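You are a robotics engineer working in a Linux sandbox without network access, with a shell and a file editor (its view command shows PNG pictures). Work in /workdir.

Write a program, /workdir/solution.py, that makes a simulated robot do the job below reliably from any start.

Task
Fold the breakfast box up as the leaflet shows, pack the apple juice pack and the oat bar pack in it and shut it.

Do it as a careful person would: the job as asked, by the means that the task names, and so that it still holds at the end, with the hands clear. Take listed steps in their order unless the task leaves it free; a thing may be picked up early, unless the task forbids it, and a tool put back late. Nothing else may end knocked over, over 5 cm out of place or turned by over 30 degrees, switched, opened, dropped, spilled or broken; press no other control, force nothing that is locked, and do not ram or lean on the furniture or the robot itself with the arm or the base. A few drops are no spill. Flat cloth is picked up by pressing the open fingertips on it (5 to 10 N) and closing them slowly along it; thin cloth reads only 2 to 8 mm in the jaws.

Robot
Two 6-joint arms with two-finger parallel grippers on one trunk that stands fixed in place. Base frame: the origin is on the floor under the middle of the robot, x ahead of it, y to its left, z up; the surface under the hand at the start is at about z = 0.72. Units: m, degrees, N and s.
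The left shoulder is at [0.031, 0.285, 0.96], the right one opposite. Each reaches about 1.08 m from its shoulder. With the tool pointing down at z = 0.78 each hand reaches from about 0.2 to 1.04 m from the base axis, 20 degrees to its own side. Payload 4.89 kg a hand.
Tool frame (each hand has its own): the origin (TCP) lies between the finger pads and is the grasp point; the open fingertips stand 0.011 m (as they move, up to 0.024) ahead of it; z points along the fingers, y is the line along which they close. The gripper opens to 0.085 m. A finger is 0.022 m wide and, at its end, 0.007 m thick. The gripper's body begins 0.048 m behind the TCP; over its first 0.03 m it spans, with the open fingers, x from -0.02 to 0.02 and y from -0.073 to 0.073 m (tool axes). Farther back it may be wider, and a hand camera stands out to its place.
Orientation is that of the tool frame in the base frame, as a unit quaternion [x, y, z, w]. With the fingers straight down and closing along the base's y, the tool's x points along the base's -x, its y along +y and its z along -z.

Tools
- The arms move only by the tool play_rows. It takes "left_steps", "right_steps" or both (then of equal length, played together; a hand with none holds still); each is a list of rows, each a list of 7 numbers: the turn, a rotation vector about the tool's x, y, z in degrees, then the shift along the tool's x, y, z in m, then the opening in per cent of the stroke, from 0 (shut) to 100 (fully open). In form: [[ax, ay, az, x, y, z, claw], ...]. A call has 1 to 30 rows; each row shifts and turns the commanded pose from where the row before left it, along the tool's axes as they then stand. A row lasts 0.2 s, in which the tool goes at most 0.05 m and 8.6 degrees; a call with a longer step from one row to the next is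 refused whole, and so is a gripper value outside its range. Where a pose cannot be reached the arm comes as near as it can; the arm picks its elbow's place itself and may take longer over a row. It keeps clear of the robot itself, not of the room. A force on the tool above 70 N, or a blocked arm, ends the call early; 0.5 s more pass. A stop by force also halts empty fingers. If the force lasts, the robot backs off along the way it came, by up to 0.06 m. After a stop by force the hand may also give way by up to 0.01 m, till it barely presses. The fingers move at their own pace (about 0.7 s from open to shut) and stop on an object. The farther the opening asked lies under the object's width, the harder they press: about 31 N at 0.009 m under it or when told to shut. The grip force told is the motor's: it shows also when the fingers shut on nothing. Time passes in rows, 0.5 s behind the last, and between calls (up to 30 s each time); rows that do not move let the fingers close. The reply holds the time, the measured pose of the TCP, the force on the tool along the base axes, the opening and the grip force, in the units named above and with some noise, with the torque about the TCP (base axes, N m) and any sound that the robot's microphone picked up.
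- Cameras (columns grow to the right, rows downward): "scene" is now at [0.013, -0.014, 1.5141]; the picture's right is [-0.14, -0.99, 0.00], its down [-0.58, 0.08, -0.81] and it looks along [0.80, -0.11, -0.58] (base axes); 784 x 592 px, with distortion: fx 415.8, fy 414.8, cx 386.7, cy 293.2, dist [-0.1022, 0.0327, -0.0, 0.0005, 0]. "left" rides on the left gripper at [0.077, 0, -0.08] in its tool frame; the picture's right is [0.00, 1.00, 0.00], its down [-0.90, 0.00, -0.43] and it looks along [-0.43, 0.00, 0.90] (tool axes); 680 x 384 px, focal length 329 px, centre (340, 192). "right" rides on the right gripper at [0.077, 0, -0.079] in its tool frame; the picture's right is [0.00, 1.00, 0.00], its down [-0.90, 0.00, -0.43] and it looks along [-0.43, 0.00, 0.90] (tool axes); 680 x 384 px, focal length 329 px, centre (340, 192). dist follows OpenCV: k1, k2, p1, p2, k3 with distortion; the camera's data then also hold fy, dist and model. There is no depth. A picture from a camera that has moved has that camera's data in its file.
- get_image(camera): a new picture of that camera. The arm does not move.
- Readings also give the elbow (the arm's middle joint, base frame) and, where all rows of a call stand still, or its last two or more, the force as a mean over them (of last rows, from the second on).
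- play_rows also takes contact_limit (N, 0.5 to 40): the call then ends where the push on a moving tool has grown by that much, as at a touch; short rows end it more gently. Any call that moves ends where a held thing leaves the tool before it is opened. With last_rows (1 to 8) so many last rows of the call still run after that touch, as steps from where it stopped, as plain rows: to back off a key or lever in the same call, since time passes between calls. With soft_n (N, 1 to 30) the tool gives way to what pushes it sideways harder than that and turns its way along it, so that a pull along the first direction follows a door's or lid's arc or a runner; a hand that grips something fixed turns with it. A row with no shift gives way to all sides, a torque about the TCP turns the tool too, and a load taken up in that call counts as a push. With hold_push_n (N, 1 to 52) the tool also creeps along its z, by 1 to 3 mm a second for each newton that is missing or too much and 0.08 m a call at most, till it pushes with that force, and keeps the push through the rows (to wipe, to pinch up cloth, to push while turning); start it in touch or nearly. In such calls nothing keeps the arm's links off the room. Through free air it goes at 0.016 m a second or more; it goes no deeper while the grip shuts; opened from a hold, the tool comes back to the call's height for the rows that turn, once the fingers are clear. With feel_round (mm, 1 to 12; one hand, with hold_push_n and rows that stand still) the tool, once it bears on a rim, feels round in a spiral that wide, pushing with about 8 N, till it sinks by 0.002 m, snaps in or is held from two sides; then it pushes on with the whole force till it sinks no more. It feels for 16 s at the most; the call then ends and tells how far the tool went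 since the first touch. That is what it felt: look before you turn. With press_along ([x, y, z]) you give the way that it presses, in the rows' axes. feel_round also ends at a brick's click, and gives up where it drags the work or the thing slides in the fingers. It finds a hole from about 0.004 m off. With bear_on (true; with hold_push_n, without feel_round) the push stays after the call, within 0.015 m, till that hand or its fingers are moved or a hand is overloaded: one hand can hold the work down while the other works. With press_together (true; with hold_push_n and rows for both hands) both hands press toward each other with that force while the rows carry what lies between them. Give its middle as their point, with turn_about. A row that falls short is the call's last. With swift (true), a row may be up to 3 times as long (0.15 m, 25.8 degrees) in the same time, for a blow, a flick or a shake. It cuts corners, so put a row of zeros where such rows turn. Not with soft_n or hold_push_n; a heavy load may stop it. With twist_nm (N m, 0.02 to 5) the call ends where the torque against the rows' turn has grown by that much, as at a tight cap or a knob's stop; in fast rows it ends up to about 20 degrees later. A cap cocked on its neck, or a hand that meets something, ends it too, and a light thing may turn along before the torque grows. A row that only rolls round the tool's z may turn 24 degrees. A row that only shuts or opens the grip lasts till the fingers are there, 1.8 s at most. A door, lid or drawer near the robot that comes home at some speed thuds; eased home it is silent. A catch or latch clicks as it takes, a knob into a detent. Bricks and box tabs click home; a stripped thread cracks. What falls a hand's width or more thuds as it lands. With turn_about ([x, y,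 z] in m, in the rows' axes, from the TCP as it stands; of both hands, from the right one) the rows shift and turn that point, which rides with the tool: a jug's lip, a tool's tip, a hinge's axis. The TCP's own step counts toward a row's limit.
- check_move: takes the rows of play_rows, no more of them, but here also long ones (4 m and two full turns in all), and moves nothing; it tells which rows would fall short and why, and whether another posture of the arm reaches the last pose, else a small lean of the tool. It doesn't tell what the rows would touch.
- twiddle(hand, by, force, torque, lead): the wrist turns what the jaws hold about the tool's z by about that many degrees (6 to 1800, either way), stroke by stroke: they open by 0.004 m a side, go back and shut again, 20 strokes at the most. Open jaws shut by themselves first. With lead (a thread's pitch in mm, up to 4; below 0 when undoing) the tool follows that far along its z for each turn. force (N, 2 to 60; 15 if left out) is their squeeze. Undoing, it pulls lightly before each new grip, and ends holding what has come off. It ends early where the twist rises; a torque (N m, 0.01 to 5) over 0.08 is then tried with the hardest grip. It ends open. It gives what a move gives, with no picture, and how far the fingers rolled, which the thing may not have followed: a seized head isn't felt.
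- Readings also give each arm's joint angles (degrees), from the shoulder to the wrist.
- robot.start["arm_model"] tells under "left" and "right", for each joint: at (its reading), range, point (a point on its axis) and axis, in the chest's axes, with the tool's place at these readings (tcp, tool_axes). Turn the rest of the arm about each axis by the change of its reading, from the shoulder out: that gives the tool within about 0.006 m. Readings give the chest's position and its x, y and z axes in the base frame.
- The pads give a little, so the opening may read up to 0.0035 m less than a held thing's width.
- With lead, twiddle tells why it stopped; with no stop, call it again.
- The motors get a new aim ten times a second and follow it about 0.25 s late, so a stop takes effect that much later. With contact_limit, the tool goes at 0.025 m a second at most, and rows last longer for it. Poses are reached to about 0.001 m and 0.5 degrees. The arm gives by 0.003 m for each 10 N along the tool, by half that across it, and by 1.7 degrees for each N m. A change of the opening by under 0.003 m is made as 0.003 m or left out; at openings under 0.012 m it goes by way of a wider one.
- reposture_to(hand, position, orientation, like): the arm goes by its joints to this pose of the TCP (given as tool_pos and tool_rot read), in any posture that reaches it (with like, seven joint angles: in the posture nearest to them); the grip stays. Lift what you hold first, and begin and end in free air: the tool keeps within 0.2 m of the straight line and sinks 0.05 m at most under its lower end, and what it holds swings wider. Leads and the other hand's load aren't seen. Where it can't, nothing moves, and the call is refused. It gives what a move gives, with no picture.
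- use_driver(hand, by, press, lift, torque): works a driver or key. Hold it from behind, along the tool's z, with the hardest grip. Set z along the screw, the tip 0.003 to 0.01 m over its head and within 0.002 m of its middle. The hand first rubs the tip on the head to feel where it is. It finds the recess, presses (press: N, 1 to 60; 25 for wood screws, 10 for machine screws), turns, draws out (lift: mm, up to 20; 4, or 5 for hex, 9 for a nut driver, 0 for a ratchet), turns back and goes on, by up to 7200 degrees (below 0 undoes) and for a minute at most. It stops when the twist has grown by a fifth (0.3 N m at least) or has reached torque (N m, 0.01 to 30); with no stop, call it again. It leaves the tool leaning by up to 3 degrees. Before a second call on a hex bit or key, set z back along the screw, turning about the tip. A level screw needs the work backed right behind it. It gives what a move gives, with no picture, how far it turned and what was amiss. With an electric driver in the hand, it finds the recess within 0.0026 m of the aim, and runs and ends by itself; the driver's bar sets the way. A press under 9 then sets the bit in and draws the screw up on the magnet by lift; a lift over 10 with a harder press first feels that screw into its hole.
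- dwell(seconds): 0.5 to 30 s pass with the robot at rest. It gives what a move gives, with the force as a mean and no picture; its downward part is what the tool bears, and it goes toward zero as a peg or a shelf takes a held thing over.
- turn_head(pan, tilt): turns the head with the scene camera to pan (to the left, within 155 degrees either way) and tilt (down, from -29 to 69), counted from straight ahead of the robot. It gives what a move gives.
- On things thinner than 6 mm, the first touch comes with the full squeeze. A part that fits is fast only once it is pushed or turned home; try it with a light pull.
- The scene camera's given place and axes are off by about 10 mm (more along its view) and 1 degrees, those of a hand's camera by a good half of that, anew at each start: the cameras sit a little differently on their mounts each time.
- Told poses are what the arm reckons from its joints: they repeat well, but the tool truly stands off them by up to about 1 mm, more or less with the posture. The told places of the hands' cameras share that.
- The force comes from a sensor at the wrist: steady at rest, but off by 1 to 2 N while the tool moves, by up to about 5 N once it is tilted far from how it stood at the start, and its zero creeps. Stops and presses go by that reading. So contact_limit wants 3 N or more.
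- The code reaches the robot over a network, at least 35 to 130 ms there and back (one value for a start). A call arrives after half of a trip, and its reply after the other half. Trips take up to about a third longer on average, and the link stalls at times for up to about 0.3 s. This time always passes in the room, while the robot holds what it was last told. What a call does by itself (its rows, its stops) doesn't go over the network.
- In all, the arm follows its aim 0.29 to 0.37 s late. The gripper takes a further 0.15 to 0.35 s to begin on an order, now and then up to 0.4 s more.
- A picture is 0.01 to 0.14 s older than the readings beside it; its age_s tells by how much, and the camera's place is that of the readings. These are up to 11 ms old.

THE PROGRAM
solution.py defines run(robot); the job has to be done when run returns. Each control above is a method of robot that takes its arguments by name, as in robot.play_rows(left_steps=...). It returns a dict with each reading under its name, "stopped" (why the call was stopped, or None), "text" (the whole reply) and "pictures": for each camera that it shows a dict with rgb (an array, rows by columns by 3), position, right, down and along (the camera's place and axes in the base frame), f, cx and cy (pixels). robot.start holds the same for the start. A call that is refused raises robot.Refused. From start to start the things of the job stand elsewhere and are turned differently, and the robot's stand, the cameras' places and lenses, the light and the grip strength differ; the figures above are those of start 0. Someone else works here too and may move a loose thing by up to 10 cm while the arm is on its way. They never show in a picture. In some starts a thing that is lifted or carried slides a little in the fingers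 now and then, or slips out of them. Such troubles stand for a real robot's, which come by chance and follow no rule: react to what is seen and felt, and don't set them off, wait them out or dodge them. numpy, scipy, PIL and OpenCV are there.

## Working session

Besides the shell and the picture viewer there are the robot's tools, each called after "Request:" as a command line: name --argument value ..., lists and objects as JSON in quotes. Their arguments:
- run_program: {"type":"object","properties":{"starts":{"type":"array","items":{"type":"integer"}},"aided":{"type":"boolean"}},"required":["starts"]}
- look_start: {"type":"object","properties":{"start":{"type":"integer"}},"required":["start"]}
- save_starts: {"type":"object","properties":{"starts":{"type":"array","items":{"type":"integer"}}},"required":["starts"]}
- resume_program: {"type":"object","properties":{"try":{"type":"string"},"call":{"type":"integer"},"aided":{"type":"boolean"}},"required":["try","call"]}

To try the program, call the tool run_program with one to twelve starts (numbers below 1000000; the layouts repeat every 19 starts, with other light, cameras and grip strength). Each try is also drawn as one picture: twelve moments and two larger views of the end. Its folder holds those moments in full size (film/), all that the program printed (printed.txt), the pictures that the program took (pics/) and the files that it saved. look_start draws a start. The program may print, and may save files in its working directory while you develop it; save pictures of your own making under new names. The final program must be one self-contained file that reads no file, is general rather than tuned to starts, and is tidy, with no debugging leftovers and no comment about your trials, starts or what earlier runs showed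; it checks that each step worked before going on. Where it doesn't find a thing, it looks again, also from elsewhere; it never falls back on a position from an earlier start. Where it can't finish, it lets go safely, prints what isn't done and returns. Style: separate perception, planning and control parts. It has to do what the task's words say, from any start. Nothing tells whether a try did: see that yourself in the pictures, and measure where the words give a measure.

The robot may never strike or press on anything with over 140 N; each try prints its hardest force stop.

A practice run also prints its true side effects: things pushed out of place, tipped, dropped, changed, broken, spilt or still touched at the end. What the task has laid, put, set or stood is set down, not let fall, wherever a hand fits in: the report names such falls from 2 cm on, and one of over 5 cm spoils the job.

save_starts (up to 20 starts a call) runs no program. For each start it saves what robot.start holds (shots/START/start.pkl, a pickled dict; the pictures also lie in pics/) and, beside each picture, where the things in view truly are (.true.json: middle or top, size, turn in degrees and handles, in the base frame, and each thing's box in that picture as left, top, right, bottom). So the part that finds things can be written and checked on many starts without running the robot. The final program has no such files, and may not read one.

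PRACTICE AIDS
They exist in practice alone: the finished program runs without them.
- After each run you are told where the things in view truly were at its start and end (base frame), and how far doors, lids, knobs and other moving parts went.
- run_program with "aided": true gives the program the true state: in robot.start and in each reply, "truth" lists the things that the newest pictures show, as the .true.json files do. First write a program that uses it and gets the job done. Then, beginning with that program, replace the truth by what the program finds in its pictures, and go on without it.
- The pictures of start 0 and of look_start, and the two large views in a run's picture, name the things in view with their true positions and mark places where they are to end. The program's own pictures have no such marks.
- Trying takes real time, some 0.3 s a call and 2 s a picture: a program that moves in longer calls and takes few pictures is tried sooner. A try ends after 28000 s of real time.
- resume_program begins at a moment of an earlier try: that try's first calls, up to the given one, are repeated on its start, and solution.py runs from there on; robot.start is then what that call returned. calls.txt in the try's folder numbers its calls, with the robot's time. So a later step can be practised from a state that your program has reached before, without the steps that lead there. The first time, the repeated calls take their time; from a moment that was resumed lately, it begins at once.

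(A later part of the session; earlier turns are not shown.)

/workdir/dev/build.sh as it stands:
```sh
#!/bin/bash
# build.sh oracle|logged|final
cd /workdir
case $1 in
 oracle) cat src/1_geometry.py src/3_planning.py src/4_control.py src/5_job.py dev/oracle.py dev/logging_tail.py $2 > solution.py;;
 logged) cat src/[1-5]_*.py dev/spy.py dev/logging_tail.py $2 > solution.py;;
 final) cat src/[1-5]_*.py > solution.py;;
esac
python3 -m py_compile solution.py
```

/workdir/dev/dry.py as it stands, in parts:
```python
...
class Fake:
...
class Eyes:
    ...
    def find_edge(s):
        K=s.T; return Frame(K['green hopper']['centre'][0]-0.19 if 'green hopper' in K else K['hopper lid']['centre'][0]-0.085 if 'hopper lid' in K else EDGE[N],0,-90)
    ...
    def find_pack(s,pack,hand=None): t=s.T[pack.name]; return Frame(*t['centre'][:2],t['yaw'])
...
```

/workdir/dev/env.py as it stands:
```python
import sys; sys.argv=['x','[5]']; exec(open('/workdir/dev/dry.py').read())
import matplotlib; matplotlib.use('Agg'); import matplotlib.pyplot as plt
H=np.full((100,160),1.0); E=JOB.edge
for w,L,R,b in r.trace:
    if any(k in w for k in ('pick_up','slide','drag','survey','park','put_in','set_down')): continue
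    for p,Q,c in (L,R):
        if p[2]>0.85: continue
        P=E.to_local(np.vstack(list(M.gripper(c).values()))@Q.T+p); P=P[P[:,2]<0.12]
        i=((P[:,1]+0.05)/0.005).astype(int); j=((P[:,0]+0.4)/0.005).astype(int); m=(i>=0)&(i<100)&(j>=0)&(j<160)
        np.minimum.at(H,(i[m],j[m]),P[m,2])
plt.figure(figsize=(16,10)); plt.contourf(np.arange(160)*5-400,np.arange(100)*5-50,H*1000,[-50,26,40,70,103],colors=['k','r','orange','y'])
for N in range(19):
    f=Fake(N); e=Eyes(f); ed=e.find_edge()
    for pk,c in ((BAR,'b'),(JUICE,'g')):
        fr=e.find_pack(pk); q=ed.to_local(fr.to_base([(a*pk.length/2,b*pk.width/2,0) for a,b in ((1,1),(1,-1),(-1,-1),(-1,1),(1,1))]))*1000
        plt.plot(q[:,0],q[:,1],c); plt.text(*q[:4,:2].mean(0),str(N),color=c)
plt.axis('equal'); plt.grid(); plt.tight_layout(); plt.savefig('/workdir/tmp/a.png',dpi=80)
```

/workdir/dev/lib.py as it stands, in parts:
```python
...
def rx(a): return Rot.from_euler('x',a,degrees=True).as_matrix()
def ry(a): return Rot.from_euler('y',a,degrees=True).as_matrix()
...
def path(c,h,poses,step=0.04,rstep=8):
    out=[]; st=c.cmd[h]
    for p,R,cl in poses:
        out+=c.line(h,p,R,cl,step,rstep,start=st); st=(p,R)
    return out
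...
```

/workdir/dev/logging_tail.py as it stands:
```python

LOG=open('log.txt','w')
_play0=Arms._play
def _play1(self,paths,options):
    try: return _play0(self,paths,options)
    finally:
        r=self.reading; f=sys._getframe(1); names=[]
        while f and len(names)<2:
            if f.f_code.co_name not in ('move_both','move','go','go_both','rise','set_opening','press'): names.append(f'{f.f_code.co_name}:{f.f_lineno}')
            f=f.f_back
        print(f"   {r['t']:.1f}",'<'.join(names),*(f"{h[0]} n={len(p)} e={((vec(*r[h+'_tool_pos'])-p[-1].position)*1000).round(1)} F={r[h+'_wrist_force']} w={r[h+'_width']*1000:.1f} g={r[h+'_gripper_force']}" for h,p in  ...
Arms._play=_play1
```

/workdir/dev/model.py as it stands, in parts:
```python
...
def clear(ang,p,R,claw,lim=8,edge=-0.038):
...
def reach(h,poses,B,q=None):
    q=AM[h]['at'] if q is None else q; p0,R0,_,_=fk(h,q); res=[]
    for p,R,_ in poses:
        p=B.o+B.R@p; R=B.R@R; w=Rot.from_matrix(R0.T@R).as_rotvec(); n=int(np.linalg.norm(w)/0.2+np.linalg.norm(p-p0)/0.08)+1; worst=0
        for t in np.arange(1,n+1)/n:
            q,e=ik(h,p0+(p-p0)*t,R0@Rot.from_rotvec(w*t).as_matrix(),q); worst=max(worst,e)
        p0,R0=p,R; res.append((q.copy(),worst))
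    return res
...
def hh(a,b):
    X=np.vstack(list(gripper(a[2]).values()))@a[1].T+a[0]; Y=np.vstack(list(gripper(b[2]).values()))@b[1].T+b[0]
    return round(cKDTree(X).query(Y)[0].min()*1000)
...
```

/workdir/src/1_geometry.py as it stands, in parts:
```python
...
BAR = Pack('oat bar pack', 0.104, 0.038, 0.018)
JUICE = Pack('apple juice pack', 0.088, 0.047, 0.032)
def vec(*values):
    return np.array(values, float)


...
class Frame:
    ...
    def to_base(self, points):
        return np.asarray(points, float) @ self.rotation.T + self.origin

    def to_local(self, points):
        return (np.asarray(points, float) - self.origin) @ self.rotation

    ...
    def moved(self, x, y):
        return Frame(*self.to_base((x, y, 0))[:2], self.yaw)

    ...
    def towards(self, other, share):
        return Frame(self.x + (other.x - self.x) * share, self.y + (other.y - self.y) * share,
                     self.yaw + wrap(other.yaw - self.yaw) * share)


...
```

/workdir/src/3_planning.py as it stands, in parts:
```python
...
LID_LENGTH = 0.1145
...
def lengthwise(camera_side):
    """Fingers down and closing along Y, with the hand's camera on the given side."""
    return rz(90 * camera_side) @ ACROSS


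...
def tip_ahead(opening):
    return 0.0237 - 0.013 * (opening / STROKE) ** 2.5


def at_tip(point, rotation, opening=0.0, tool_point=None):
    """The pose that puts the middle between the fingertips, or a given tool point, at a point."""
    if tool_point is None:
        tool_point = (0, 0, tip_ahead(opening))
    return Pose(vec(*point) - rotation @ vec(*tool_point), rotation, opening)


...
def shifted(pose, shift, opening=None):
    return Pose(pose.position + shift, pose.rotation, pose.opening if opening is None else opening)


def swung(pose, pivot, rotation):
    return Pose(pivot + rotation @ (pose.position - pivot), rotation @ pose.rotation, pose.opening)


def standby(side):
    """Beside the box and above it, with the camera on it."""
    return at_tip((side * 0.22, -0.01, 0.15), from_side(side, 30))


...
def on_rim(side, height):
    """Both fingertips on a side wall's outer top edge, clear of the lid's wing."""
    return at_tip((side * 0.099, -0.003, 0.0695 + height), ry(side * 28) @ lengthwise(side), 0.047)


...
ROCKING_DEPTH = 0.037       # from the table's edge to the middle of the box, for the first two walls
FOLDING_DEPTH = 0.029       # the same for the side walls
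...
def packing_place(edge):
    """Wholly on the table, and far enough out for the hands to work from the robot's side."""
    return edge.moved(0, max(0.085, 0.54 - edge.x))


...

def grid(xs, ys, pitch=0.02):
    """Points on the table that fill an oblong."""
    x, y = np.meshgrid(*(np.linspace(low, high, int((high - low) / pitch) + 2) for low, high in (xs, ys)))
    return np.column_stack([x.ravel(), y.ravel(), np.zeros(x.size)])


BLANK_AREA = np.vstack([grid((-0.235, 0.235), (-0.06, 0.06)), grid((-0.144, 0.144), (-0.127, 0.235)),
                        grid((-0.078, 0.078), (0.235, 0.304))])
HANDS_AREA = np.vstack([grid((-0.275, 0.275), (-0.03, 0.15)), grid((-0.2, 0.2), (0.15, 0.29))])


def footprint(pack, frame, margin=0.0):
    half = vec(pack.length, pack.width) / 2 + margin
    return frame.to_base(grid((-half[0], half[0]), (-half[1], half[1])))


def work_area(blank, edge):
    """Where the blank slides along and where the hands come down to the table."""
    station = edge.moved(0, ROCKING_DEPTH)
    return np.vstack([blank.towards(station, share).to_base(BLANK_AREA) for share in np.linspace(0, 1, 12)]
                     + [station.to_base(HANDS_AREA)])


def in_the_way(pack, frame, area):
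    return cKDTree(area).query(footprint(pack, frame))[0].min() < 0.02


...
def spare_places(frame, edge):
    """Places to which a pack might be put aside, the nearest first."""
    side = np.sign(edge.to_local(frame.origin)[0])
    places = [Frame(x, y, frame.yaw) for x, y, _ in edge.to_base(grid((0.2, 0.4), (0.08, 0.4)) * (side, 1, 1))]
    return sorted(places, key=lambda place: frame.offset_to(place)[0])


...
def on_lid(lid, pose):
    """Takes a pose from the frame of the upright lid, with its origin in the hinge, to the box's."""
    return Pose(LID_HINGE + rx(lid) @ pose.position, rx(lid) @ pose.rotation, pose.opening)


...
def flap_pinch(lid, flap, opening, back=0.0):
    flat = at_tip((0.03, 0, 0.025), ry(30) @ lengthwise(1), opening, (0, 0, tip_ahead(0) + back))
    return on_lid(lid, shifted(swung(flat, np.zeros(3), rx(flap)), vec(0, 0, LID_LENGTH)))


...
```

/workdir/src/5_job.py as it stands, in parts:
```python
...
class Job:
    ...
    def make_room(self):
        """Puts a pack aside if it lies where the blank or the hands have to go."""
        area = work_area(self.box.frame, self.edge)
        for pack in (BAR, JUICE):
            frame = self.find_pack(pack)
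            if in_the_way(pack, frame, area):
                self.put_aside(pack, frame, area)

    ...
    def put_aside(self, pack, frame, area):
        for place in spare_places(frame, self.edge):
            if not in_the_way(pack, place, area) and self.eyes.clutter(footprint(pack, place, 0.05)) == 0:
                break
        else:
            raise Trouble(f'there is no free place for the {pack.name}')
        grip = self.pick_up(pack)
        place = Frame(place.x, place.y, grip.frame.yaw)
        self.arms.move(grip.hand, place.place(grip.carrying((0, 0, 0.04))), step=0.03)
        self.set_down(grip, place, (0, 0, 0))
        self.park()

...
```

View /workdir/tmp/a.png

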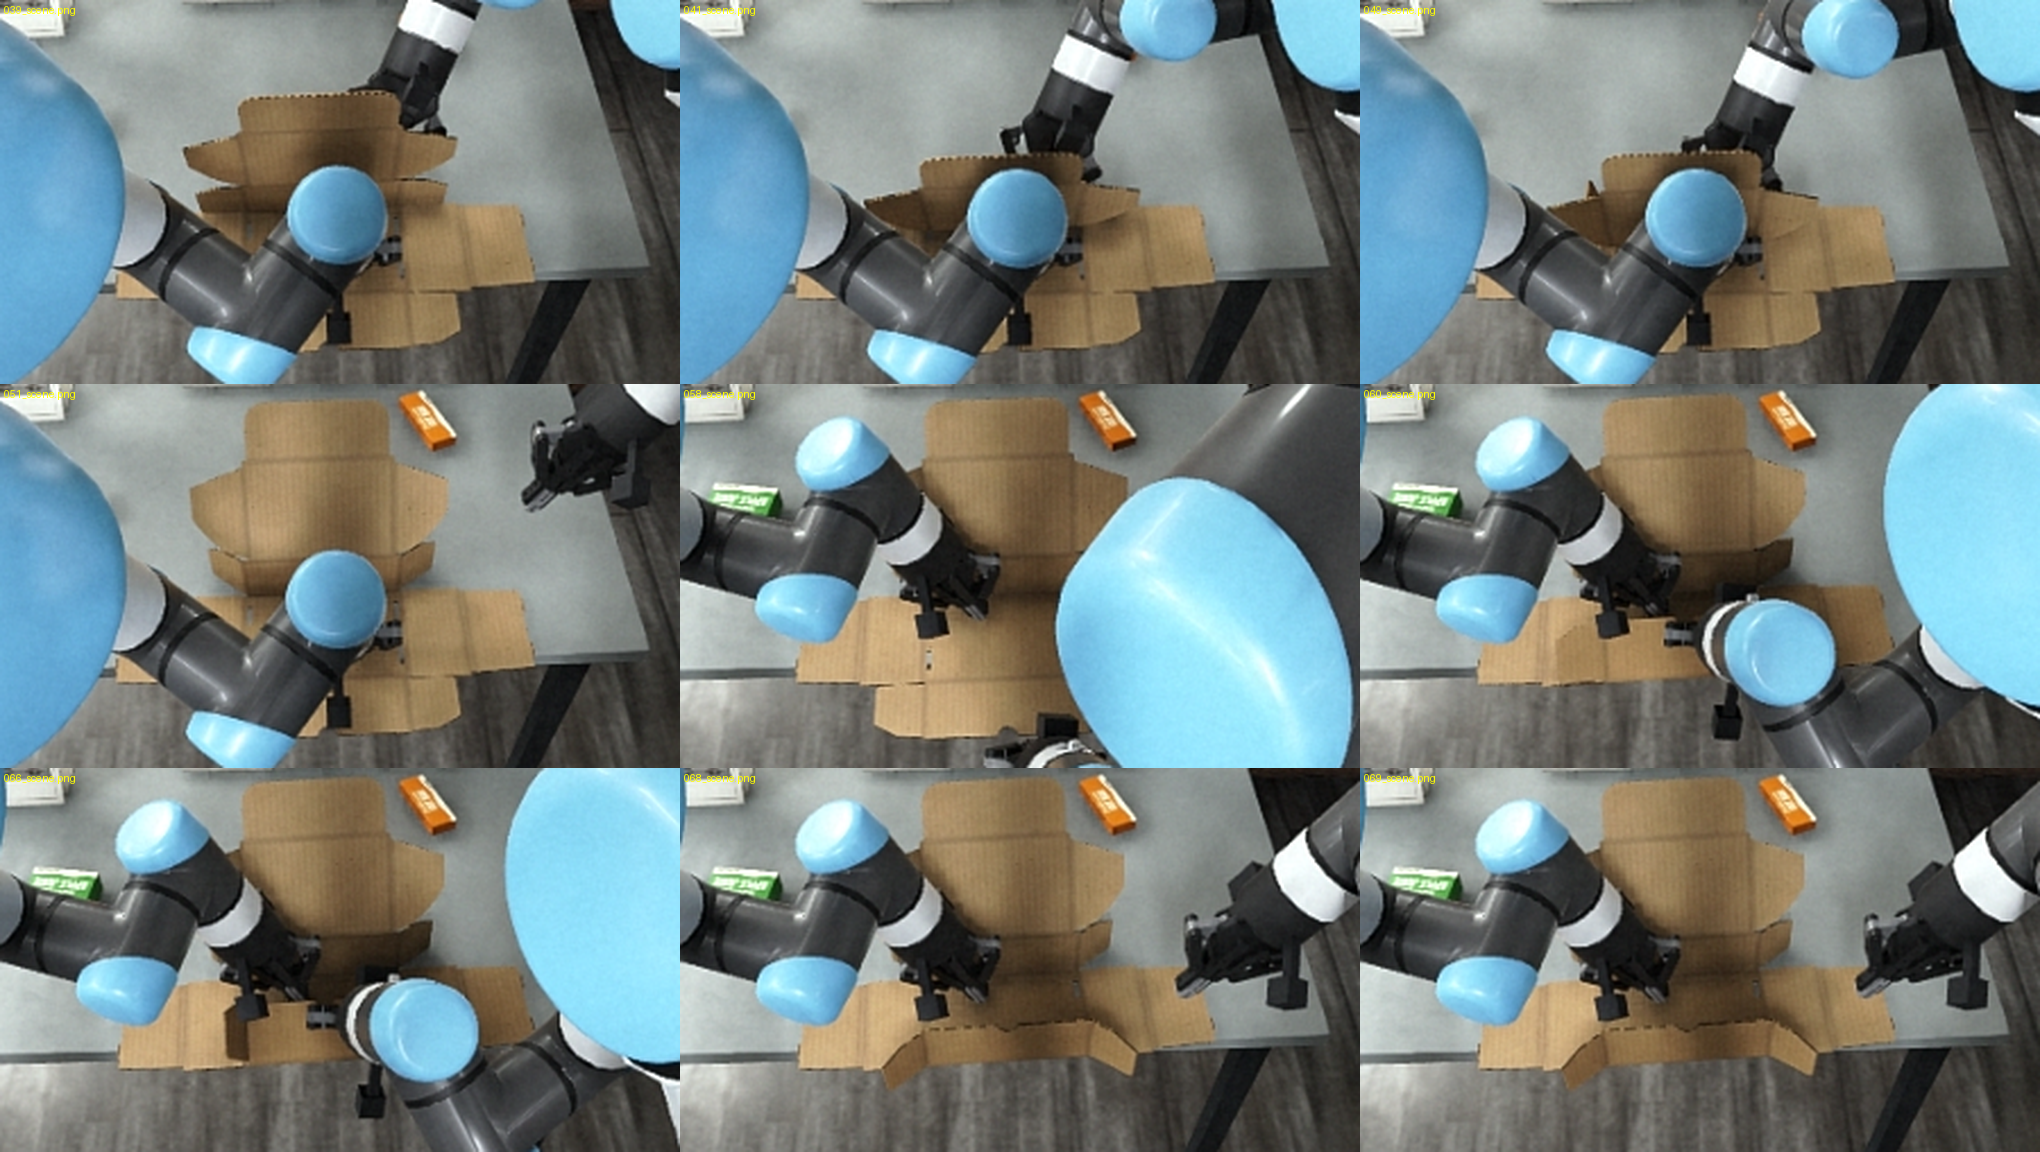

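```bash
cd /workdir; python3 - <<'E'
s=open('dev/env.py').read()
s=s.replace("import matplotlib; matplotlib.use('Agg'); import matplotlib.pyplot as plt\n","")
s=s[:s.index('plt.figure')]+'''
im=np.full((100,160,3),255,np.uint8)
for lim,c in ((.103,(180,255,255)),(.07,(100,200,255)),(.04,(0,0,255)),(.026,(0,0,0))): im[H<lim]=c
im=cv2.resize(im[::-1],None,fx=7,fy=7,interpolation=0); im=cv2.copyMakeBorder(im,0,0,70,70,0,value=(255,255,255))
px=lambda q:np.c_[70+(q[:,0]+.4)*1400,700-(q[:,1]+.05)*1400].astype(np.int32)
for x in np.arange(-.4,.41,.1): cv2.polylines(im,[px(np.array([[x,-.05],[x,.45]]))],0,(200,200,200))
for y in np.arange(0,.41,.1): cv2.polylines(im,[px(np.array([[-.45,y],[.45,y]]))],0,(200,200,200))
for N in range(19):
    f=Fake(N); e=Eyes(f); ed=e.find_edge()
    for pk,c in ((BAR,(255,0,0)),(JUICE,(0,140,0))):
        fr=e.find_pack(pk); q=px(ed.to_local(fr.to_base([(a*pk.length/2,b*pk.width/2,0) for a,b in ((1,1),(1,-1),(-1,-1),(-1,1))])))
        cv2.polylines(im,[q],1,c); cv2.putText(im,str(N),tuple(q.mean(0).astype(int).tolist()),0,.5,c,1)
cv2.imwrite('/workdir/tmp/a.png',im)
'''
open('dev/env.py','w').write(s)
E
python3 dev/env.py
```

```text
layout 5
The box is folded, packed and shut.
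   t 450
```

View /workdir/tmp/a.png

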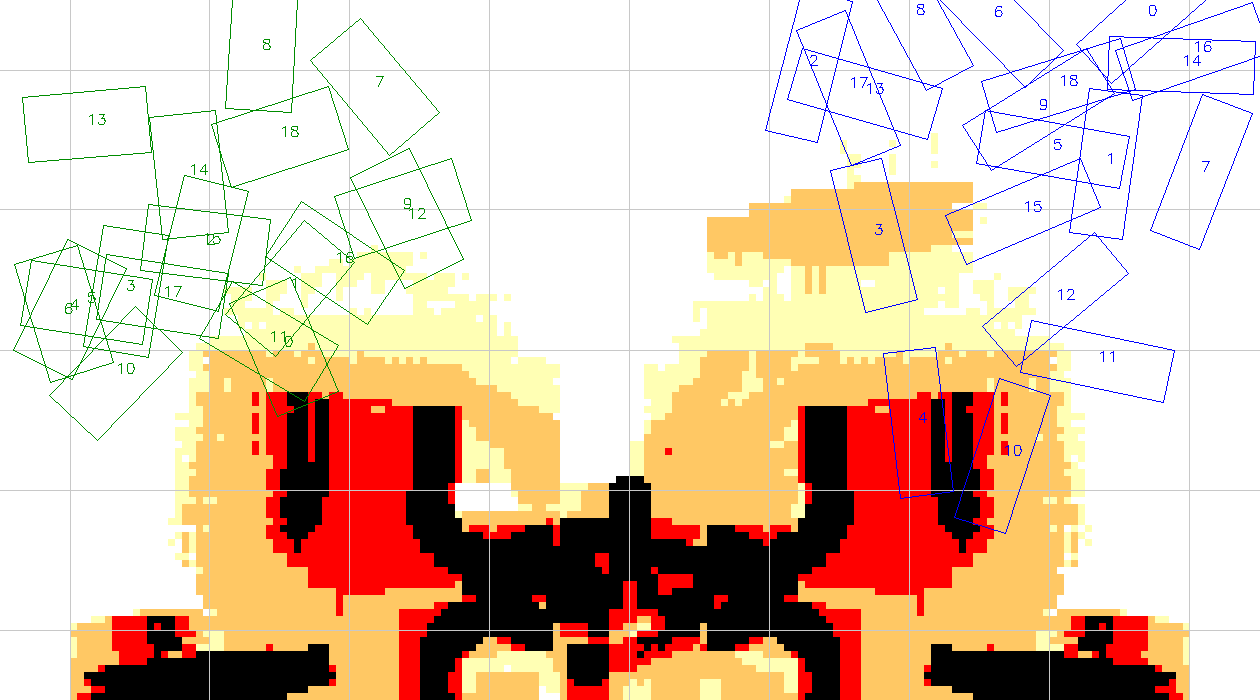

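```bash
cd /workdir; python3 - <<'E'
p='src/3_planning.py'; s=open(p).read()
s=s.replace("def grid(xs, ys, pitch=0.02):","def grid(xs, ys, pitch=0.01):")
s=s.replace('''HANDS_AREA = np.vstack([grid((-0.275, 0.275), (-0.03, 0.15)), grid((-0.2, 0.2), (0.15, 0.29))])
''','''HANDS_AREA = grid((-0.265, 0.265), (-0.03, 0.14))
LID_AREA = np.vstack([grid((-0.175, 0.175), (0, 0.15)), grid((-0.11, 0.11), (0.15, 0.19))])
''')
s=s.replace('''    """Where the blank slides along and where the hands come down to the table."""
    station = edge.moved(0, ROCKING_DEPTH)
    return np.vstack([blank.towards(station, share).to_base(BLANK_AREA) for share in np.linspace(0, 1, 12)]
                     + [station.to_base(HANDS_AREA)])


def in_the_way(pack, frame, area):
    return cKDTree(area).query(footprint(pack, frame))[0].min() < 0.02
''','''    """Where the blank slides along, where the hands come low, and where the raised lid bars a hand."""
    station = edge.moved(0, ROCKING_DEPTH)
    swept = [blank.towards(station, share).to_base(BLANK_AREA) for share in np.linspace(0.1, 1, 12)]
    return cKDTree(np.vstack([*swept, edge.moved(0, FOLDING_DEPTH).to_base(HANDS_AREA),
                              packing_place(edge).to_base(LID_AREA)]))


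def clearance(pack, frame, area):
    return area.query(footprint(pack, frame))[0].min()
''')
s=s.replace("edge.to_base(grid((0.2, 0.4), (0.08, 0.4)) * (side, 1, 1))]","edge.to_base(grid((0.2, 0.4), (0.08, 0.4), 0.02) * (side, 1, 1))]")
open(p,'w').write(s)
p='src/5_job.py'; s=open(p).read()
s=s.replace("if in_the_way(pack, frame, area):","if clearance(pack, frame, area) < 0.01:")
s=s.replace("if not in_the_way(pack, place, area) and","if clearance(pack, place, area) > 0.03 and")
open(p,'w').write(s)
E
python3 dev/dry.py "range(19)" | grep -v "folded\|   t"; time python3 dev/dry.py "[1,16,18,13,0]" 1;  dev/build.sh oracle
```

```text
layout 0
   aside apple juice pack [0.702, 0.247, 0.736] -> 0.749 0.255
layout 1
layout 2
layout 3
   aside oat bar pack [0.782, -0.174, 0.729] -> 0.787 -0.218
layout 4
   aside oat bar pack [0.648, -0.206, 0.729] -> 0.712 -0.309
layout 5
layout 6
layout 7
layout 8
layout 9
   aside apple juice pack [0.801, 0.162, 0.736] -> 0.825 0.2
layout 10
   aside oat bar pack [0.674, -0.266, 0.729] -> 0.668 -0.345
layout 11
   aside apple juice pack [0.656, 0.258, 0.736] -> 0.699 0.309
layout 12
   aside apple juice pack [0.744, 0.159, 0.736] -> 0.756 0.218
layout 13
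layout 14
layout 15
layout 16
   aside apple juice pack [0.812, 0.211, 0.736] -> 0.837 0.236
layout 17
layout 18
layout 1
The box is folded, packed and shut.
   t 470
   reach ('shut_lid:1173', 'right') (np.float64(0.1364), array([  6.,  80.,   0.,   2.,  36.,  57., -84.]))
   reach ('fold_flap:1194', 'right') (np.float64(0.027), array([  7.,  75.,   0.,   2.,  45.,  56., -83.]))
layout 16
   aside apple juice pack [0.812, 0.211, 0.736] -> 0.837 0.236
The box is folded, packed and shut.
   t 477
   reach ('shut_lid:1173', 'right') (np.float64(0.1364), array([  6.,  80.,   0.,   2.,  36.,  57., -84.]))
   reach ('fold_flap:1194', 'right') (np.float64(0.027), array([  7.,  75.,   0.,   2.,  45.,  56., -83.]))
layout 18
The box is folded, packed and shut.
   t 449
layout 13
The box is folded, packed and shut.
   t 452
   reach ('shut_lid:1173', 'right') (np.float64(0.1364), array([  6.,  80.,   0.,   2.,  36.,  57., -84.]))
   reach ('fold_flap:1194', 'right') (np.float64(0.027), array([  7.,  75.,   0.,   2.,  45.,  56., -83.]))
layout 0
   aside apple juice pack [0.702, 0.247, 0.736] -> 0.749 0.255
The box is folded, packed and shut.
   t 475
real	0m8.005s
user	0m8.116s
sys	0m0.072s
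```

```bash
cd /workdir; cat > dev/t6.py <<'E'
import sys; sys.path.insert(0,'/workdir/dev')
import model as M, numpy as np
from lib import Box as OB
exec(''.join(open(f'/workdir/src/{n}.py').read() for n in ('1_geometry','3_planning')))
g={'bw':90,'l':-33,'fw':89,'rfe':90,'rbe':90,'lfe':90,'lbe':90,'row':90,'rwt':90,'riw':88,'low':90,'lwt':90,'liw':88,'rlw':91,'llw':91}
def fp(lid,flap,opening,back,obl,x,z):
    flat = at_tip((x, 0, z), ry(obl) @ lengthwise(1), opening, (0, 0, tip_ahead(0) + back))
    return on_lid(lid, shifted(swung(flat, np.zeros(3), rx(flap)), vec(0, 0, LID_LENGTH)))
t=lambda p:(p.position,p.rotation,p.opening/.00085)
for obl,x,z in ((30,.03,.025),(45,.04,.028),(55,.048,.03),(65,.05,.032)):
    P=[fp(-33,0,.038,b,obl,x,z) for b in (.08,.06,.04,0)]+[fp(-33,a,0,0,obl,x,z) for a in (0,45,92)]+[fp(-33,54,.038,.06,obl,x,z)]
    print(obl)
    for X in (0.54,0.585,0.62,0.635):
        r=M.reach('right',[t(standby(1))]+[t(p) for p in P],OB((X,0),-90))[1:]
        print('  ',X,[(round(e,3),round(q[3])) for q,e in r],[round(q[5]) for q,e in r][-4:])
    for a,p in zip((0,0,0,0,0,45,92,54),P): print('      ',M.clear({**g,'tf':a},*t(p),lim=10,edge=-1),'| hh',M.hh(t(p),t(on_rim(-1,0))))
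E
python3 dev/t6.py
```

```text
30
   0.54 [(np.float64(0.0), 46), (np.float64(0.0), 50), (np.float64(0.0), 53), (np.float64(0.0), 60), (np.float64(0.0), 60), (np.float64(0.0), 102), (np.float64(0.0), 122), (np.float64(0.0), 111)] [55, 63, 75, 64]
   0.585 [(np.float64(0.0), 27), (np.float64(0.0), 33), (np.float64(0.0), 38), (np.float64(0.0), 46), (np.float64(0.0), 46), (np.float64(0.0), 94), (np.float64(0.0), 116), (np.float64(0.0), 104)] [56, 63, 73, 64]
   0.62 [(np.float64(0.11), 2), (np.float64(0.0), 7), (np.float64(0.0), 20), (np.float64(0.0), 33), (np.float64(0.0), 33), (np.float64(0.0), 88), (np.float64(0.0), 111), (np.float64(0.0), 98)] [56, 63, 73, 64]
   0.635 [(np.float64(0.255), 2), (np.float64(0.136), 2), (np.float64(0.027), 2), (np.float64(0.0), 25), (np.float64(0.0), 25), (np.float64(0.0), 85), (np.float64(0.0), 108), (np.float64(0.0), 95)] [56, 63, 72, 64]
        | hh 227
        | hh 209
        | hh 192
        | hh 160
       link+/tf:0 link-/tf:0 pad+/tf:0 pad-/tf:0 fing+/tf:5 fing-/tf:5 | hh 163
       link+/tf:0 link-/tf:0 pad+/tf:0 pad-/tf:0 fing+/tf:5 fing-/tf:5 | hh 153
       link+/tf:0 link-/tf:0 pad+/tf:0 pad-/tf:0 fing+/tf:5 fing-/tf:5 link+/rlw:8 | hh 142
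        | hh 167
45
   0.54 [(np.float64(0.0), 63), (np.float64(0.0), 65), (np.float64(0.0), 67), (np.float64(0.0), 72), (np.float64(0.0), 72), (np.float64(0.0), 106), (np.float64(0.0), 122), (np.float64(0.0), 115)] [43, 47, 52, 46]
   0.585 [(np.float64(0.0), 50), (np.float64(0.0), 53), (np.float64(0.0), 56), (np.float64(0.0), 60), (np.float64(0.0), 60), (np.float64(0.0), 99), (np.float64(0.0), 115), (np.float64(0.0), 108)] [43, 46, 51, 46]
   0.62 [(np.float64(0.0), 37), (np.float64(0.0), 41), (np.float64(0.0), 44), (np.float64(0.0), 50), (np.float64(0.0), 50), (np.float64(0.0), 92), (np.float64(0.0), 110), (np.float64(0.0), 102)] [43, 46, 51, 46]
   0.635 [(np.float64(0.0), 30), (np.float64(0.0), 35), (np.float64(0.0), 39), (np.float64(0.0), 45), (np.float64(0.0), 45), (np.float64(0.0), 90), (np.float64(0.0), 107), (np.float64(0.0), 99)] [43, 46, 51, 46]
        | hh 244
        | hh 225
        | hh 207
        | hh 171
       pad+/tf:0 pad-/tf:0 link+/tf:1 link-/tf:1 fing+/tf:5 fing-/tf:5 | hh 175
       pad+/tf:0 pad-/tf:0 link+/tf:1 link-/tf:1 fing+/tf:5 fing-/tf:5 | hh 162
       pad+/tf:0 pad-/tf:0 link+/tf:1 link-/tf:1 link+/rlw:2 fing+/tf:5 fing-/tf:5 | hh 151
        | hh 189
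55
   0.54 [(np.float64(0.0), 72), (np.float64(0.0), 73), (np.float64(0.0), 75), (np.float64(0.0), 79), (np.float64(0.0), 79), (np.float64(0.0), 108), (np.float64(0.0), 120), (np.float64(0.0), 116)] [34, 35, 37, 34]
   0.585 [(np.float64(0.0), 60), (np.float64(0.0), 62), (np.float64(0.0), 65), (np.float64(0.0), 68), (np.float64(0.0), 68), (np.float64(0.0), 101), (np.float64(0.0), 113), (np.float64(0.0), 109)] [34, 35, 37, 34]
   0.62 [(np.float64(0.0), 50), (np.float64(0.0), 53), (np.float64(0.0), 55), (np.float64(0.0), 59), (np.float64(0.0), 59), (np.float64(0.0), 94), (np.float64(0.0), 107), (np.float64(0.0), 102)] [34, 35, 37, 34]
   0.635 [(np.float64(0.0), 45), (np.float64(0.0), 48), (np.float64(0.0), 50), (np.float64(0.0), 55), (np.float64(0.0), 55), (np.float64(0.0), 91), (np.float64(0.0), 105), (np.float64(0.0), 100)] [34, 35, 37, 34]
        | hh 255
        | hh 236
        | hh 217
        | hh 180
       pad+/tf:0 pad-/tf:0 fing+/tf:5 fing-/tf:5 link+/tf:8 link-/tf:8 | hh 185
       pad+/tf:0 pad-/tf:0 fing+/tf:5 fing-/tf:5 link+/tf:8 link-/tf:8 | hh 170
       pad+/tf:0 pad-/tf:0 fing+/tf:5 fing-/tf:5 link+/rlw:6 fing+/rlw:7 link+/tf:8 link-/tf:8 | hh 158
        | hh 204
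65
   0.54 [(np.float64(0.0), 79), (np.float64(0.0), 81), (np.float64(0.0), 82), (np.float64(0.0), 85), (np.float64(0.0), 85), (np.float64(0.0), 109), (np.float64(0.0), 116), (np.float64(0.0), 116)] [25, 25, 25, 23]
   0.585 [(np.float64(0.0), 69), (np.float64(0.0), 70), (np.float64(0.0), 72), (np.float64(0.0), 75), (np.float64(0.0), 75), (np.float64(0.0), 101), (np.float64(0.0), 109), (np.float64(0.0), 108)] [25, 25, 25, 24]
   0.62 [(np.float64(0.0), 60), (np.float64(0.0), 62), (np.float64(0.0), 63), (np.float64(0.0), 66), (np.float64(0.0), 66), (np.float64(0.0), 95), (np.float64(0.0), 103), (np.float64(0.0), 102)] [25, 25, 25, 24]
   0.635 [(np.float64(0.0), 55), (np.float64(0.0), 57), (np.float64(0.0), 59), (np.float64(0.0), 63), (np.float64(0.0), 63), (np.float64(0.0), 92), (np.float64(0.0), 100), (np.float64(0.0), 99)] [25, 25, 25, 24]
        | hh 259
        | hh 240
        | hh 221
        | hh 184
       pad+/tf:0 pad-/tf:0 fing+/tf:5 fing-/tf:5 | hh 189
       pad+/tf:0 pad-/tf:0 fing+/tf:5 fing-/tf:5 | hh 173
       pad+/tf:0 pad-/tf:0 fing+/rlw:5 fing+/tf:5 fing-/tf:5 link+/rlw:9 | hh 160
        | hh 212
```

```bash
cd /workdir; sed -i 's/for obl,x,z in .*/for obl,x,z in ((45,.03,.03),(45,.04,.034),(48,.035,.032)):/' dev/t6.py; python3 dev/t6.py | grep -v float64 | grep "rlw\|^4"; sed -i 's/flat = at_tip((0.03, 0, 0.025), ry(30) @ lengthwise(1)/flat = at_tip((0.033, 0, 0.032), ry(46) @ lengthwise(1)/' src/3_planning.py;  python3 dev/dry.py "[1,18,8,7,14]" 1;  dev/build.sh oracle
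```

```text
45
       link+/tf:0 link-/tf:0 pad+/tf:0 pad-/tf:0 link+/rlw:1 fing+/tf:5 fing-/tf:5 | hh 141
45
       pad+/tf:0 pad-/tf:0 link+/rlw:4 fing+/tf:5 fing-/tf:5 link+/tf:5 link-/tf:5 | hh 149
48
       link+/tf:0 link-/tf:0 pad+/tf:0 pad-/tf:0 link+/rlw:1 fing+/tf:5 fing-/tf:5 | hh 145
layout 1
The box is folded, packed and shut.
   t 470
layout 18
The box is folded, packed and shut.
   t 449
layout 8
The box is folded, packed and shut.
   t 452
layout 7
The box is folded, packed and shut.
   t 453
layout 14
The box is folded, packed and shut.
   t 453
```

Request:
run_program --starts '[18,16,1,4]' --aided true

```text
start 18: the program crashed; ended at 5 s after 5 calls; force stops 0; side effects: none; picture: runs/050_start18/film.png
truly, at the start (base frame, m): breakfast box middle [0.541, 0.041, 0.721], turned -93.0 degrees; apple juice pack middle [0.752, 0.25, 0.736], turned -72.0 degrees; breakfast box inside top [0.545, 0.041, 0.723], turned -93.0 degrees; oat bar pack middle [0.789, -0.306, 0.729], turned 107.0 degrees; breakfast box right inner wall middle [0.528, -0.162, 0.721], turned to 0.0 degrees (shut 90.0, open 0.0); breakfast box right wall top middle [0.531, -0.125, 0.721], turned to 0.0 degrees (shut 90.0, open 0.0); breakfast box right outer wall middle [0.533, -0.087, 0.721], turned to -0.0 degrees (shut 90.0, open 0.0); breakfast box right back ear middle [0.626, -0.081, 0.721], turned to 0.0 degrees (shut 90.0, open 0.0); breakfast box right lid wing middle [0.719, -0.078, 0.721], turned to 0.0 degrees (shut 90.0, open 0.0); breakfast box left wall top middle [0.551, 0.207, 0.721], turned to 0.0 degrees (shut 90.0, open 0.0); breakfast box left outer wall middle [0.549, 0.169, 0.721], turned to -0.0 degrees (shut 90.0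, open 0.0); breakfast box left inner wall middle [0.553, 0.244, 0.721], turned to 0.0 degrees (shut 90.0, open 0.0); breakfast box right front ear middle [0.442, -0.069, 0.721], turned to -0.0 degrees (shut 90.0, open 0.0); breakfast box left front ear middle [0.456, 0.163, 0.721], turned to -0.0 degrees (shut 90.0, open 0.0); breakfast box left back ear middle [0.64, 0.152, 0.721], turned to 0.0 degrees (shut 90.0, open 0.0); breakfast box front wall middle [0.448, 0.047, 0.721], turned to 0.0 degrees (shut 90.0, open 0.0)
truly, at the end (base frame, m): breakfast box middle [0.541, 0.041, 0.721], turned -93.0 degrees; apple juice pack middle [0.752, 0.25, 0.736], turned -72.0 degrees; breakfast box inside top [0.545, 0.041, 0.723], turned -93.0 degrees; oat bar pack middle [0.789, -0.306, 0.729], turned 107.0 degrees; green hopper middle [0.59, 0.515, 0.767], turned -83.0 degrees; hopper lid middle [0.485, 0.5, 0.733], turned -80.0 degrees; breakfast box left inner wall middle [0.553, 0.244, 0.721], turned to 0.0 degrees (shut 90.0, open 0.0); breakfast box left wall top middle [0.551, 0.207, 0.721], turned to 0.0 degrees (shut 90.0, open 0.0); paddle wheel middle [0.481, 0.603, 0.738], turned 8.0 degrees; breakfast box left front ear middle [0.456, 0.163, 0.721], turned to -0.0 degrees (shut 90.0, open 0.0); chute middle [0.58, 0.62, 0.762], turned -85.0 degrees; breakfast box right inner wall middle [0.528, -0.162, 0.721], turned to 0.0 degrees (shut 90.0, open 0.0); breakfast box left outer wall middle [0.549, 0.169, 0.721], turned to -0.0 degrees (shut 90.0, open 0.0); breakfast box right wall top middle [0.531, -0.125, 0.721], turned to 0.0 degrees (shut 90.0, open 0.0); breakfast box left back ear middle [0.64, 0.152, 0.721], turned to 0.0 degrees (shut 90.0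, open 0.0); breakfast box right outer wall middle [0.533, -0.087, 0.721], turned to -0.0 degrees (shut 90.0, open 0.0)
truly, parts that move: breakfast box right inner wall turns from 90 (shut) to 0 (open) degrees: 0 at the start, 0 to 0 on the way, 0 at the end; breakfast box right wall top turns from 90 (shut) to 0 (open) degrees: 0 at the start, 0 to 0 on the way, 0 at the end; breakfast box right outer wall turns from 90 (shut) to 0 (open) degrees: -0 at the start, -0 to -0 on the way, -0 at the end; breakfast box right back ear turns from 90 (shut) to 0 (open) degrees: 0 at the start, 0 to 0 on the way, 0 at the end; breakfast box right lid wing turns from 90 (shut) to 0 (open) degrees: 0 at the start, 0 to 0 on the way, 0 at the end; breakfast box left wall top turns from 90 (shut) to 0 (open) degrees: 0 at the start, 0 to 0 on the way, 0 at the end; breakfast box left outer wall turns from 90 (shut) to 0 (open) degrees: -0 at the start, -0 to -0 on the way, -0 at the end; breakfast box left inner wall turns from 90 (shut) to 0 (open) degrees: 0 at the start, 0 to 0 on the way, 0 at the end
Traceback (most recent call last):
  File "solution.py", line 1216, in run
    step()
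    ~~~~^^
  File "solution.py", line 919, in survey
    self.box = self.eyes.find_blank()
               ~~~~~~~~~~~~~~~~~~~~^^
  File "solution.py", line 1259, in find_blank
    def find_blank(s): return true_box(s.snap(['scene'],'blank'),None)
                                       ~~~~~~^^^^^^^^^^^^^^^^^^^
  File "solution.py", line 1256, in snap
    s.known.update(T); s.T=T; rec['truth']=T; rec['t']=r['t']
                                                       ~^^^^^
KeyError: 't'

start 16: the program crashed; ended at 6 s after 5 calls; force stops 0; side effects: none; picture: runs/050_start16/film.png
truly, at the start (base frame, m): breakfast box middle [0.664, -0.155, 0.721], turned -67.0 degrees; apple juice pack middle [0.812, 0.211, 0.736], turned -124.0 degrees; breakfast box inside top [0.668, -0.153, 0.723], turned -67.0 degrees; oat bar pack middle [0.963, -0.402, 0.729], turned -71.0 degrees; green hopper middle [0.74, 0.365, 0.767], turned -83.0 degrees; hopper lid middle [0.635, 0.35, 0.733], turned -80.0 degrees; breakfast box right front ear middle [0.625, -0.298, 0.721], turned to -0.0 degrees (shut 90.0, open 0.0); breakfast box left inner wall middle [0.584, 0.032, 0.721], turned to 0.0 degrees (shut 90.0, open 0.0); breakfast box left wall top middle [0.599, -0.002, 0.721], turned to 0.0 degrees (shut 90.0, open 0.0); breakfast box front wall middle [0.579, -0.191, 0.721], turned to 0.0 degrees (shut 90.0, open 0.0); breakfast box left back ear middle [0.703, -0.011, 0.721], turned to 0.0 degrees (shut 90.0, open 0.0); breakfast box left outer wall middle [0.614, -0.037, 0.721], turned to -0.0 degrees (shut 90.0, open 0.0); breakfast box left lid wing middle [0.792, 0.018, 0.721], turned to 0.0 degrees (shut 90.0, open 0.0); breakfast box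 right outer wall middle [0.715, -0.272, 0.721], turned to -0.0 degrees (shut 90.0, open 0.0); breakfast box right wall top middle [0.73, -0.307, 0.721], turned to 0.0 degrees (shut 90.0, open 0.0); paddle wheel middle [0.631, 0.453, 0.738], turned 8.0 degrees
truly, at the end (base frame, m): breakfast box middle [0.664, -0.155, 0.721], turned -67.0 degrees; apple juice pack middle [0.812, 0.211, 0.736], turned -124.0 degrees; breakfast box inside top [0.668, -0.153, 0.723], turned -67.0 degrees; oat bar pack middle [0.963, -0.402, 0.729], turned -71.0 degrees; paddle wheel middle [0.631, 0.453, 0.738], turned 8.0 degrees; hopper lid middle [0.635, 0.35, 0.733], turned -80.0 degrees; breakfast box right front ear middle [0.625, -0.298, 0.721], turned to -0.0 degrees (shut 90.0, open 0.0); breakfast box front wall middle [0.579, -0.191, 0.721], turned to 0.0 degrees (shut 90.0, open 0.0); green hopper middle [0.74, 0.365, 0.767], turned -83.0 degrees; chute middle [0.73, 0.47, 0.762], turned -85.0 degrees; breakfast box right outer wall middle [0.715, -0.272, 0.721], turned to -0.0 degrees (shut 90.0, open 0.0); breakfast box right wall top middle [0.73, -0.307, 0.721], turned to 0.0 degrees (shut 90.0, open 0.0); breakfast box right inner wall middle [0.744, -0.341, 0.721], turned to 0.0 degrees (shut 90.0, open 0.0); breakfast box left front ear middle [0.534, -0.084, 0.721], turned to -0.0 degrees (shut 90.0, open 0.0); breakfast box right back ear middle [0.795, -0.225, 0.721], turned to 0.0 degrees (shut 90.0, open 0.0)
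truly, parts that move: breakfast box right front ear turns from 90 (shut) to 0 (open) degrees: -0 at the start, -0 to -0 on the way, -0 at the end; breakfast box left inner wall turns from 90 (shut) to 0 (open) degrees: 0 at the start, 0 to 0 on the way, 0 at the end; breakfast box left wall top turns from 90 (shut) to 0 (open) degrees: 0 at the start, 0 to 0 on the way, 0 at the end; breakfast box front wall turns from 90 (shut) to 0 (open) degrees: 0 at the start, 0 to 0 on the way, 0 at the end; breakfast box left back ear turns from 90 (shut) to 0 (open) degrees: 0 at the start, 0 to 0 on the way, 0 at the end; breakfast box left outer wall turns from 90 (shut) to 0 (open) degrees: -0 at the start, -0 to -0 on the way, -0 at the end; breakfast box left lid wing turns from 90 (shut) to 0 (open) degrees: 0 at the start, 0 to 0 on the way, 0 at the end; breakfast box right outer wall turns from 90 (shut) to 0 (open) degrees: -0 at the start, -0 to -0 on the way, -0 at the end
Traceback (most recent call last):
  File "solution.py", line 1216, in run
    step()
    ~~~~^^
  File "solution.py", line 919, in survey
    self.box = self.eyes.find_blank()
               ~~~~~~~~~~~~~~~~~~~~^^
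  File "solution.py", line 1259, in find_blank
    def find_blank(s): return true_box(s.snap(['scene'],'blank'),None)
                                       ~~~~~~^^^^^^^^^^^^^^^^^^^
  File "solution.py", line 1256, in snap
    s.known.update(T); s.T=T; rec['truth']=T; rec['t']=r['t']
                                                       ~^^^^^
KeyError: 't'

start 1: the program crashed; ended at 5 s after 5 calls; force stops 0; side effects: none; picture: runs/050_start1/film.png
truly, at the start (base frame, m): breakfast box middle [0.774, -0.029, 0.721], turned 152.0 degrees; apple juice pack middle [0.794, 0.243, 0.736], turned 140.0 degrees; breakfast box inside top [0.772, -0.033, 0.723], turned 152.0 degrees; oat bar pack middle [0.883, -0.34, 0.729], turned 172.0 degrees; breakfast box tuck flap middle [0.645, -0.27, 0.721], turned to -0.0 degrees (shut 90.0, open 0.0); breakfast box right inner wall middle [0.595, 0.067, 0.721], turned to 0.0 degrees (shut 90.0, open 0.0); breakfast box right front ear middle [0.715, 0.107, 0.721], turned to -0.0 degrees (shut 90.0, open 0.0); breakfast box right wall top middle [0.628, 0.049, 0.721], turned to 0.0 degrees (shut 90.0, open 0.0); breakfast box right outer wall middle [0.661, 0.031, 0.721], turned to -0.0 degrees (shut 90.0, open 0.0); breakfast box lid middle [0.687, -0.193, 0.721], turned to -0.0 degrees (shut 90.0, open 0.0); breakfast box left lid wing middle [0.782, -0.244, 0.721], turned to 0.0 degrees (shut 90.0, open 0.0); hopper lid middle [0.635, 0.4, 0.733], turned -80.0 degrees; breakfast box right lid wing middle [0.592, -0.142, 0.721], turned to 0.0 degrees (shut 90.0, open 0.0); green hopper middle [0.74, 0.415, 0.767], turned -83.0 degrees; breakfast box front wall middle [0.818, 0.053, 0.721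], turned to 0.0 degrees (shut 90.0, open 0.0); breakfast box right back ear middle [0.628, -0.055, 0.721], turned to 0.0 degrees (shut 90.0, open 0.0)
truly, at the end (base frame, m): breakfast box middle [0.774, -0.029, 0.721], turned 152.0 degrees; apple juice pack middle [0.794, 0.243, 0.736], turned 140.0 degrees; breakfast box inside top [0.772, -0.033, 0.723], turned 152.0 degrees; oat bar pack middle [0.883, -0.34, 0.729], turned 172.0 degrees; hopper lid middle [0.635, 0.4, 0.733], turned -80.0 degrees; paddle wheel middle [0.631, 0.503, 0.738], turned 8.0 degrees; breakfast box tuck flap middle [0.645, -0.27, 0.721], turned to -0.0 degrees (shut 90.0, open 0.0); green hopper middle [0.74, 0.415, 0.767], turned -83.0 degrees; chute middle [0.73, 0.52, 0.762], turned -85.0 degrees; breakfast box right lid wing middle [0.592, -0.142, 0.721], turned to 0.0 degrees (shut 90.0, open 0.0); breakfast box lid middle [0.687, -0.193, 0.721], turned to -0.0 degrees (shut 90.0, open 0.0); breakfast box right inner wall middle [0.595, 0.067, 0.721], turned to 0.0 degrees (shut 90.0, open 0.0); breakfast box left lid wing middle [0.782, -0.244, 0.721], turned to 0.0 degrees (shut 90.0, open 0.0); breakfast box right back ear middle [0.628, -0.055, 0.721], turned to 0.0 degrees (shut 90.0, open 0.0)
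truly, parts that move: breakfast box tuck flap turns from 90 (shut) to 0 (open) degrees: -0 at the start, -0 to -0 on the way, -0 at the end; breakfast box right inner wall turns from 90 (shut) to 0 (open) degrees: 0 at the start, 0 to 0 on the way, 0 at the end; breakfast box right front ear turns from 90 (shut) to 0 (open) degrees: -0 at the start, -0 to -0 on the way, -0 at the end; breakfast box right wall top turns from 90 (shut) to 0 (open) degrees: 0 at the start, 0 to 0 on the way, 0 at the end; breakfast box right outer wall turns from 90 (shut) to 0 (open) degrees: -0 at the start, -0 to -0 on the way, -0 at the end; breakfast box lid turns from 90 (shut) to 0 (open) degrees: -0 at the start, -0 to -0 on the way, -0 at the end; breakfast box left lid wing turns from 90 (shut) to 0 (open) degrees: 0 at the start, 0 to 0 on the way, 0 at the end; breakfast box right lid wing turns from 90 (shut) to 0 (open) degrees: 0 at the start, 0 to 0 on the way, 0 at the end
Traceback (most recent call last):
  File "solution.py", line 1216, in run
    step()
    ~~~~^^
  File "solution.py", line 919, in survey
    self.box = self.eyes.find_blank()
               ~~~~~~~~~~~~~~~~~~~~^^
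  File "solution.py", line 1259, in find_blank
    def find_blank(s): return true_box(s.snap(['scene'],'blank'),None)
                                       ~~~~~~^^^^^^^^^^^^^^^^^^^
  File "solution.py", line 1256, in snap
    s.known.update(T); s.T=T; rec['truth']=T; rec['t']=r['t']
                                                       ~^^^^^
KeyError: 't'

start 4: the program crashed; ended at 6 s after 5 calls; force stops 0; side effects: none; picture: runs/050_start4/film.png
truly, at the start (base frame, m): breakfast box middle [0.636, 0.121, 0.721], turned -58.0 degrees; apple juice pack middle [0.729, 0.4, 0.736], turned -26.0 degrees; breakfast box inside top [0.639, 0.123, 0.723], turned -58.0 degrees; oat bar pack middle [0.648, -0.206, 0.729], turned -173.0 degrees; paddle wheel middle [0.581, 0.653, 0.738], turned 8.0 degrees; hopper lid middle [0.585, 0.55, 0.733], turned -80.0 degrees; breakfast box right front ear middle [0.618, -0.026, 0.721], turned to -0.0 degrees (shut 90.0, open 0.0); chute middle [0.68, 0.67, 0.762], turned -85.0 degrees; green hopper middle [0.69, 0.565, 0.767], turned -83.0 degrees; breakfast box front wall middle [0.557, 0.072, 0.721], turned to 0.0 degrees (shut 90.0, open 0.0); breakfast box right wall top middle [0.723, -0.02, 0.721], turned to 0.0 degrees (shut 90.0, open 0.0); breakfast box right inner wall middle [0.742, -0.052, 0.721], turned to 0.0 degrees (shut 90.0, open 0.0); breakfast box right outer wall middle [0.703, 0.012, 0.721], turned to -0.0 degrees (shut 90.0, open 0.0)
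truly, at the end (base frame, m): breakfast box middle [0.636, 0.121, 0.721], turned -58.0 degrees; apple juice pack middle [0.729, 0.4, 0.736], turned -26.0 degrees; breakfast box inside top [0.639, 0.123, 0.723], turned -58.0 degrees; oat bar pack middle [0.648, -0.206, 0.729], turned -173.0 degrees; breakfast box left inner wall middle [0.529, 0.294, 0.721], turned to 0.0 degrees (shut 90.0, open 0.0); breakfast box left wall top middle [0.549, 0.262, 0.721], turned to 0.0 degrees (shut 90.0, open 0.0); breakfast box left outer wall middle [0.569, 0.23, 0.721], turned to -0.0 degrees (shut 90.0, open 0.0); hopper lid middle [0.585, 0.55, 0.733], turned -80.0 degrees; breakfast box left front ear middle [0.496, 0.172, 0.721], turned to -0.0 degrees (shut 90.0, open 0.0); breakfast box left back ear middle [0.653, 0.268, 0.721], turned to 0.0 degrees (shut 90.0, open 0.0); green hopper middle [0.69, 0.565, 0.767], turned -83.0 degrees; breakfast box left lid wing middle [0.737, 0.31, 0.721], turned to 0.0 degrees (shut 90.0, open 0.0); paddle wheel middle [0.581, 0.653, 0.738], turned 8.0 degrees; breakfast box front wall middle [0.557, 0.072, 0.721], turned to 0.0 degrees (shut 90.0, open 0.0); breakfast box back wall middle [0.716, 0.17, 0.721], turned to -0.0 degrees (shut 90.0, open 0.0); chute middle [0.68, 0.67, 0.762], turned -85.0 degrees
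truly, parts that move: breakfast box right front ear turns from 90 (shut) to 0 (open) degrees: -0 at the start, -0 to -0 on the way, -0 at the end; breakfast box front wall turns from 90 (shut) to 0 (open) degrees: 0 at the start, 0 to 0 on the way, 0 at the end; breakfast box right wall top turns from 90 (shut) to 0 (open) degrees: 0 at the start, 0 to 0 on the way, 0 at the end; breakfast box right inner wall turns from 90 (shut) to 0 (open) degrees: 0 at the start, 0 to 0 on the way, 0 at the end; breakfast box right outer wall turns from 90 (shut) to 0 (open) degrees: -0 at the start, -0 to -0 on the way, -0 at the end; breakfast box left inner wall turns from 90 (shut) to 0 (open) degrees: 0 at the start, 0 to 0 on the way, 0 at the end; breakfast box left wall top turns from 90 (shut) to 0 (open) degrees: 0 at the start, 0 to 0 on the way, 0 at the end; breakfast box left outer wall turns from 90 (shut) to 0 (open) degrees: -0 at the start, -0 to -0 on the way, -0 at the end
Traceback (most recent call last):
  File "solution.py", line 1216, in run
    step()
    ~~~~^^
  File "solution.py", line 919, in survey
    self.box = self.eyes.find_blank()
               ~~~~~~~~~~~~~~~~~~~~^^
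  File "solution.py", line 1259, in find_blank
    def find_blank(s): return true_box(s.snap(['scene'],'blank'),None)
                                       ~~~~~~^^^^^^^^^^^^^^^^^^^
  File "solution.py", line 1256, in snap
    s.known.update(T); s.T=T; rec['truth']=T; rec['t']=r['t']
                                                       ~^^^^^
KeyError: 't'
```

```bash
cd /workdir; python3 - <<'E'
p='dev/oracle.py'; s=open(p).read()
s=s.replace("rec['truth']=T; rec['t']=r['t']","rec['truth']=T; r=LAST[0] if LAST else s.robot.start; rec['t']=r['t']")
open(p,'w').write(s)
p='dev/logging_tail.py'; s=open(p).read()
s=s.replace("LOG=open","LAST=[]\nLOG=open").replace("r=self.reading; f=","r=self.reading; LAST[:]=[r]; f=")
open(p,'w').write(s)
E
dev/build.sh oracle
```

```text
(no output)
```

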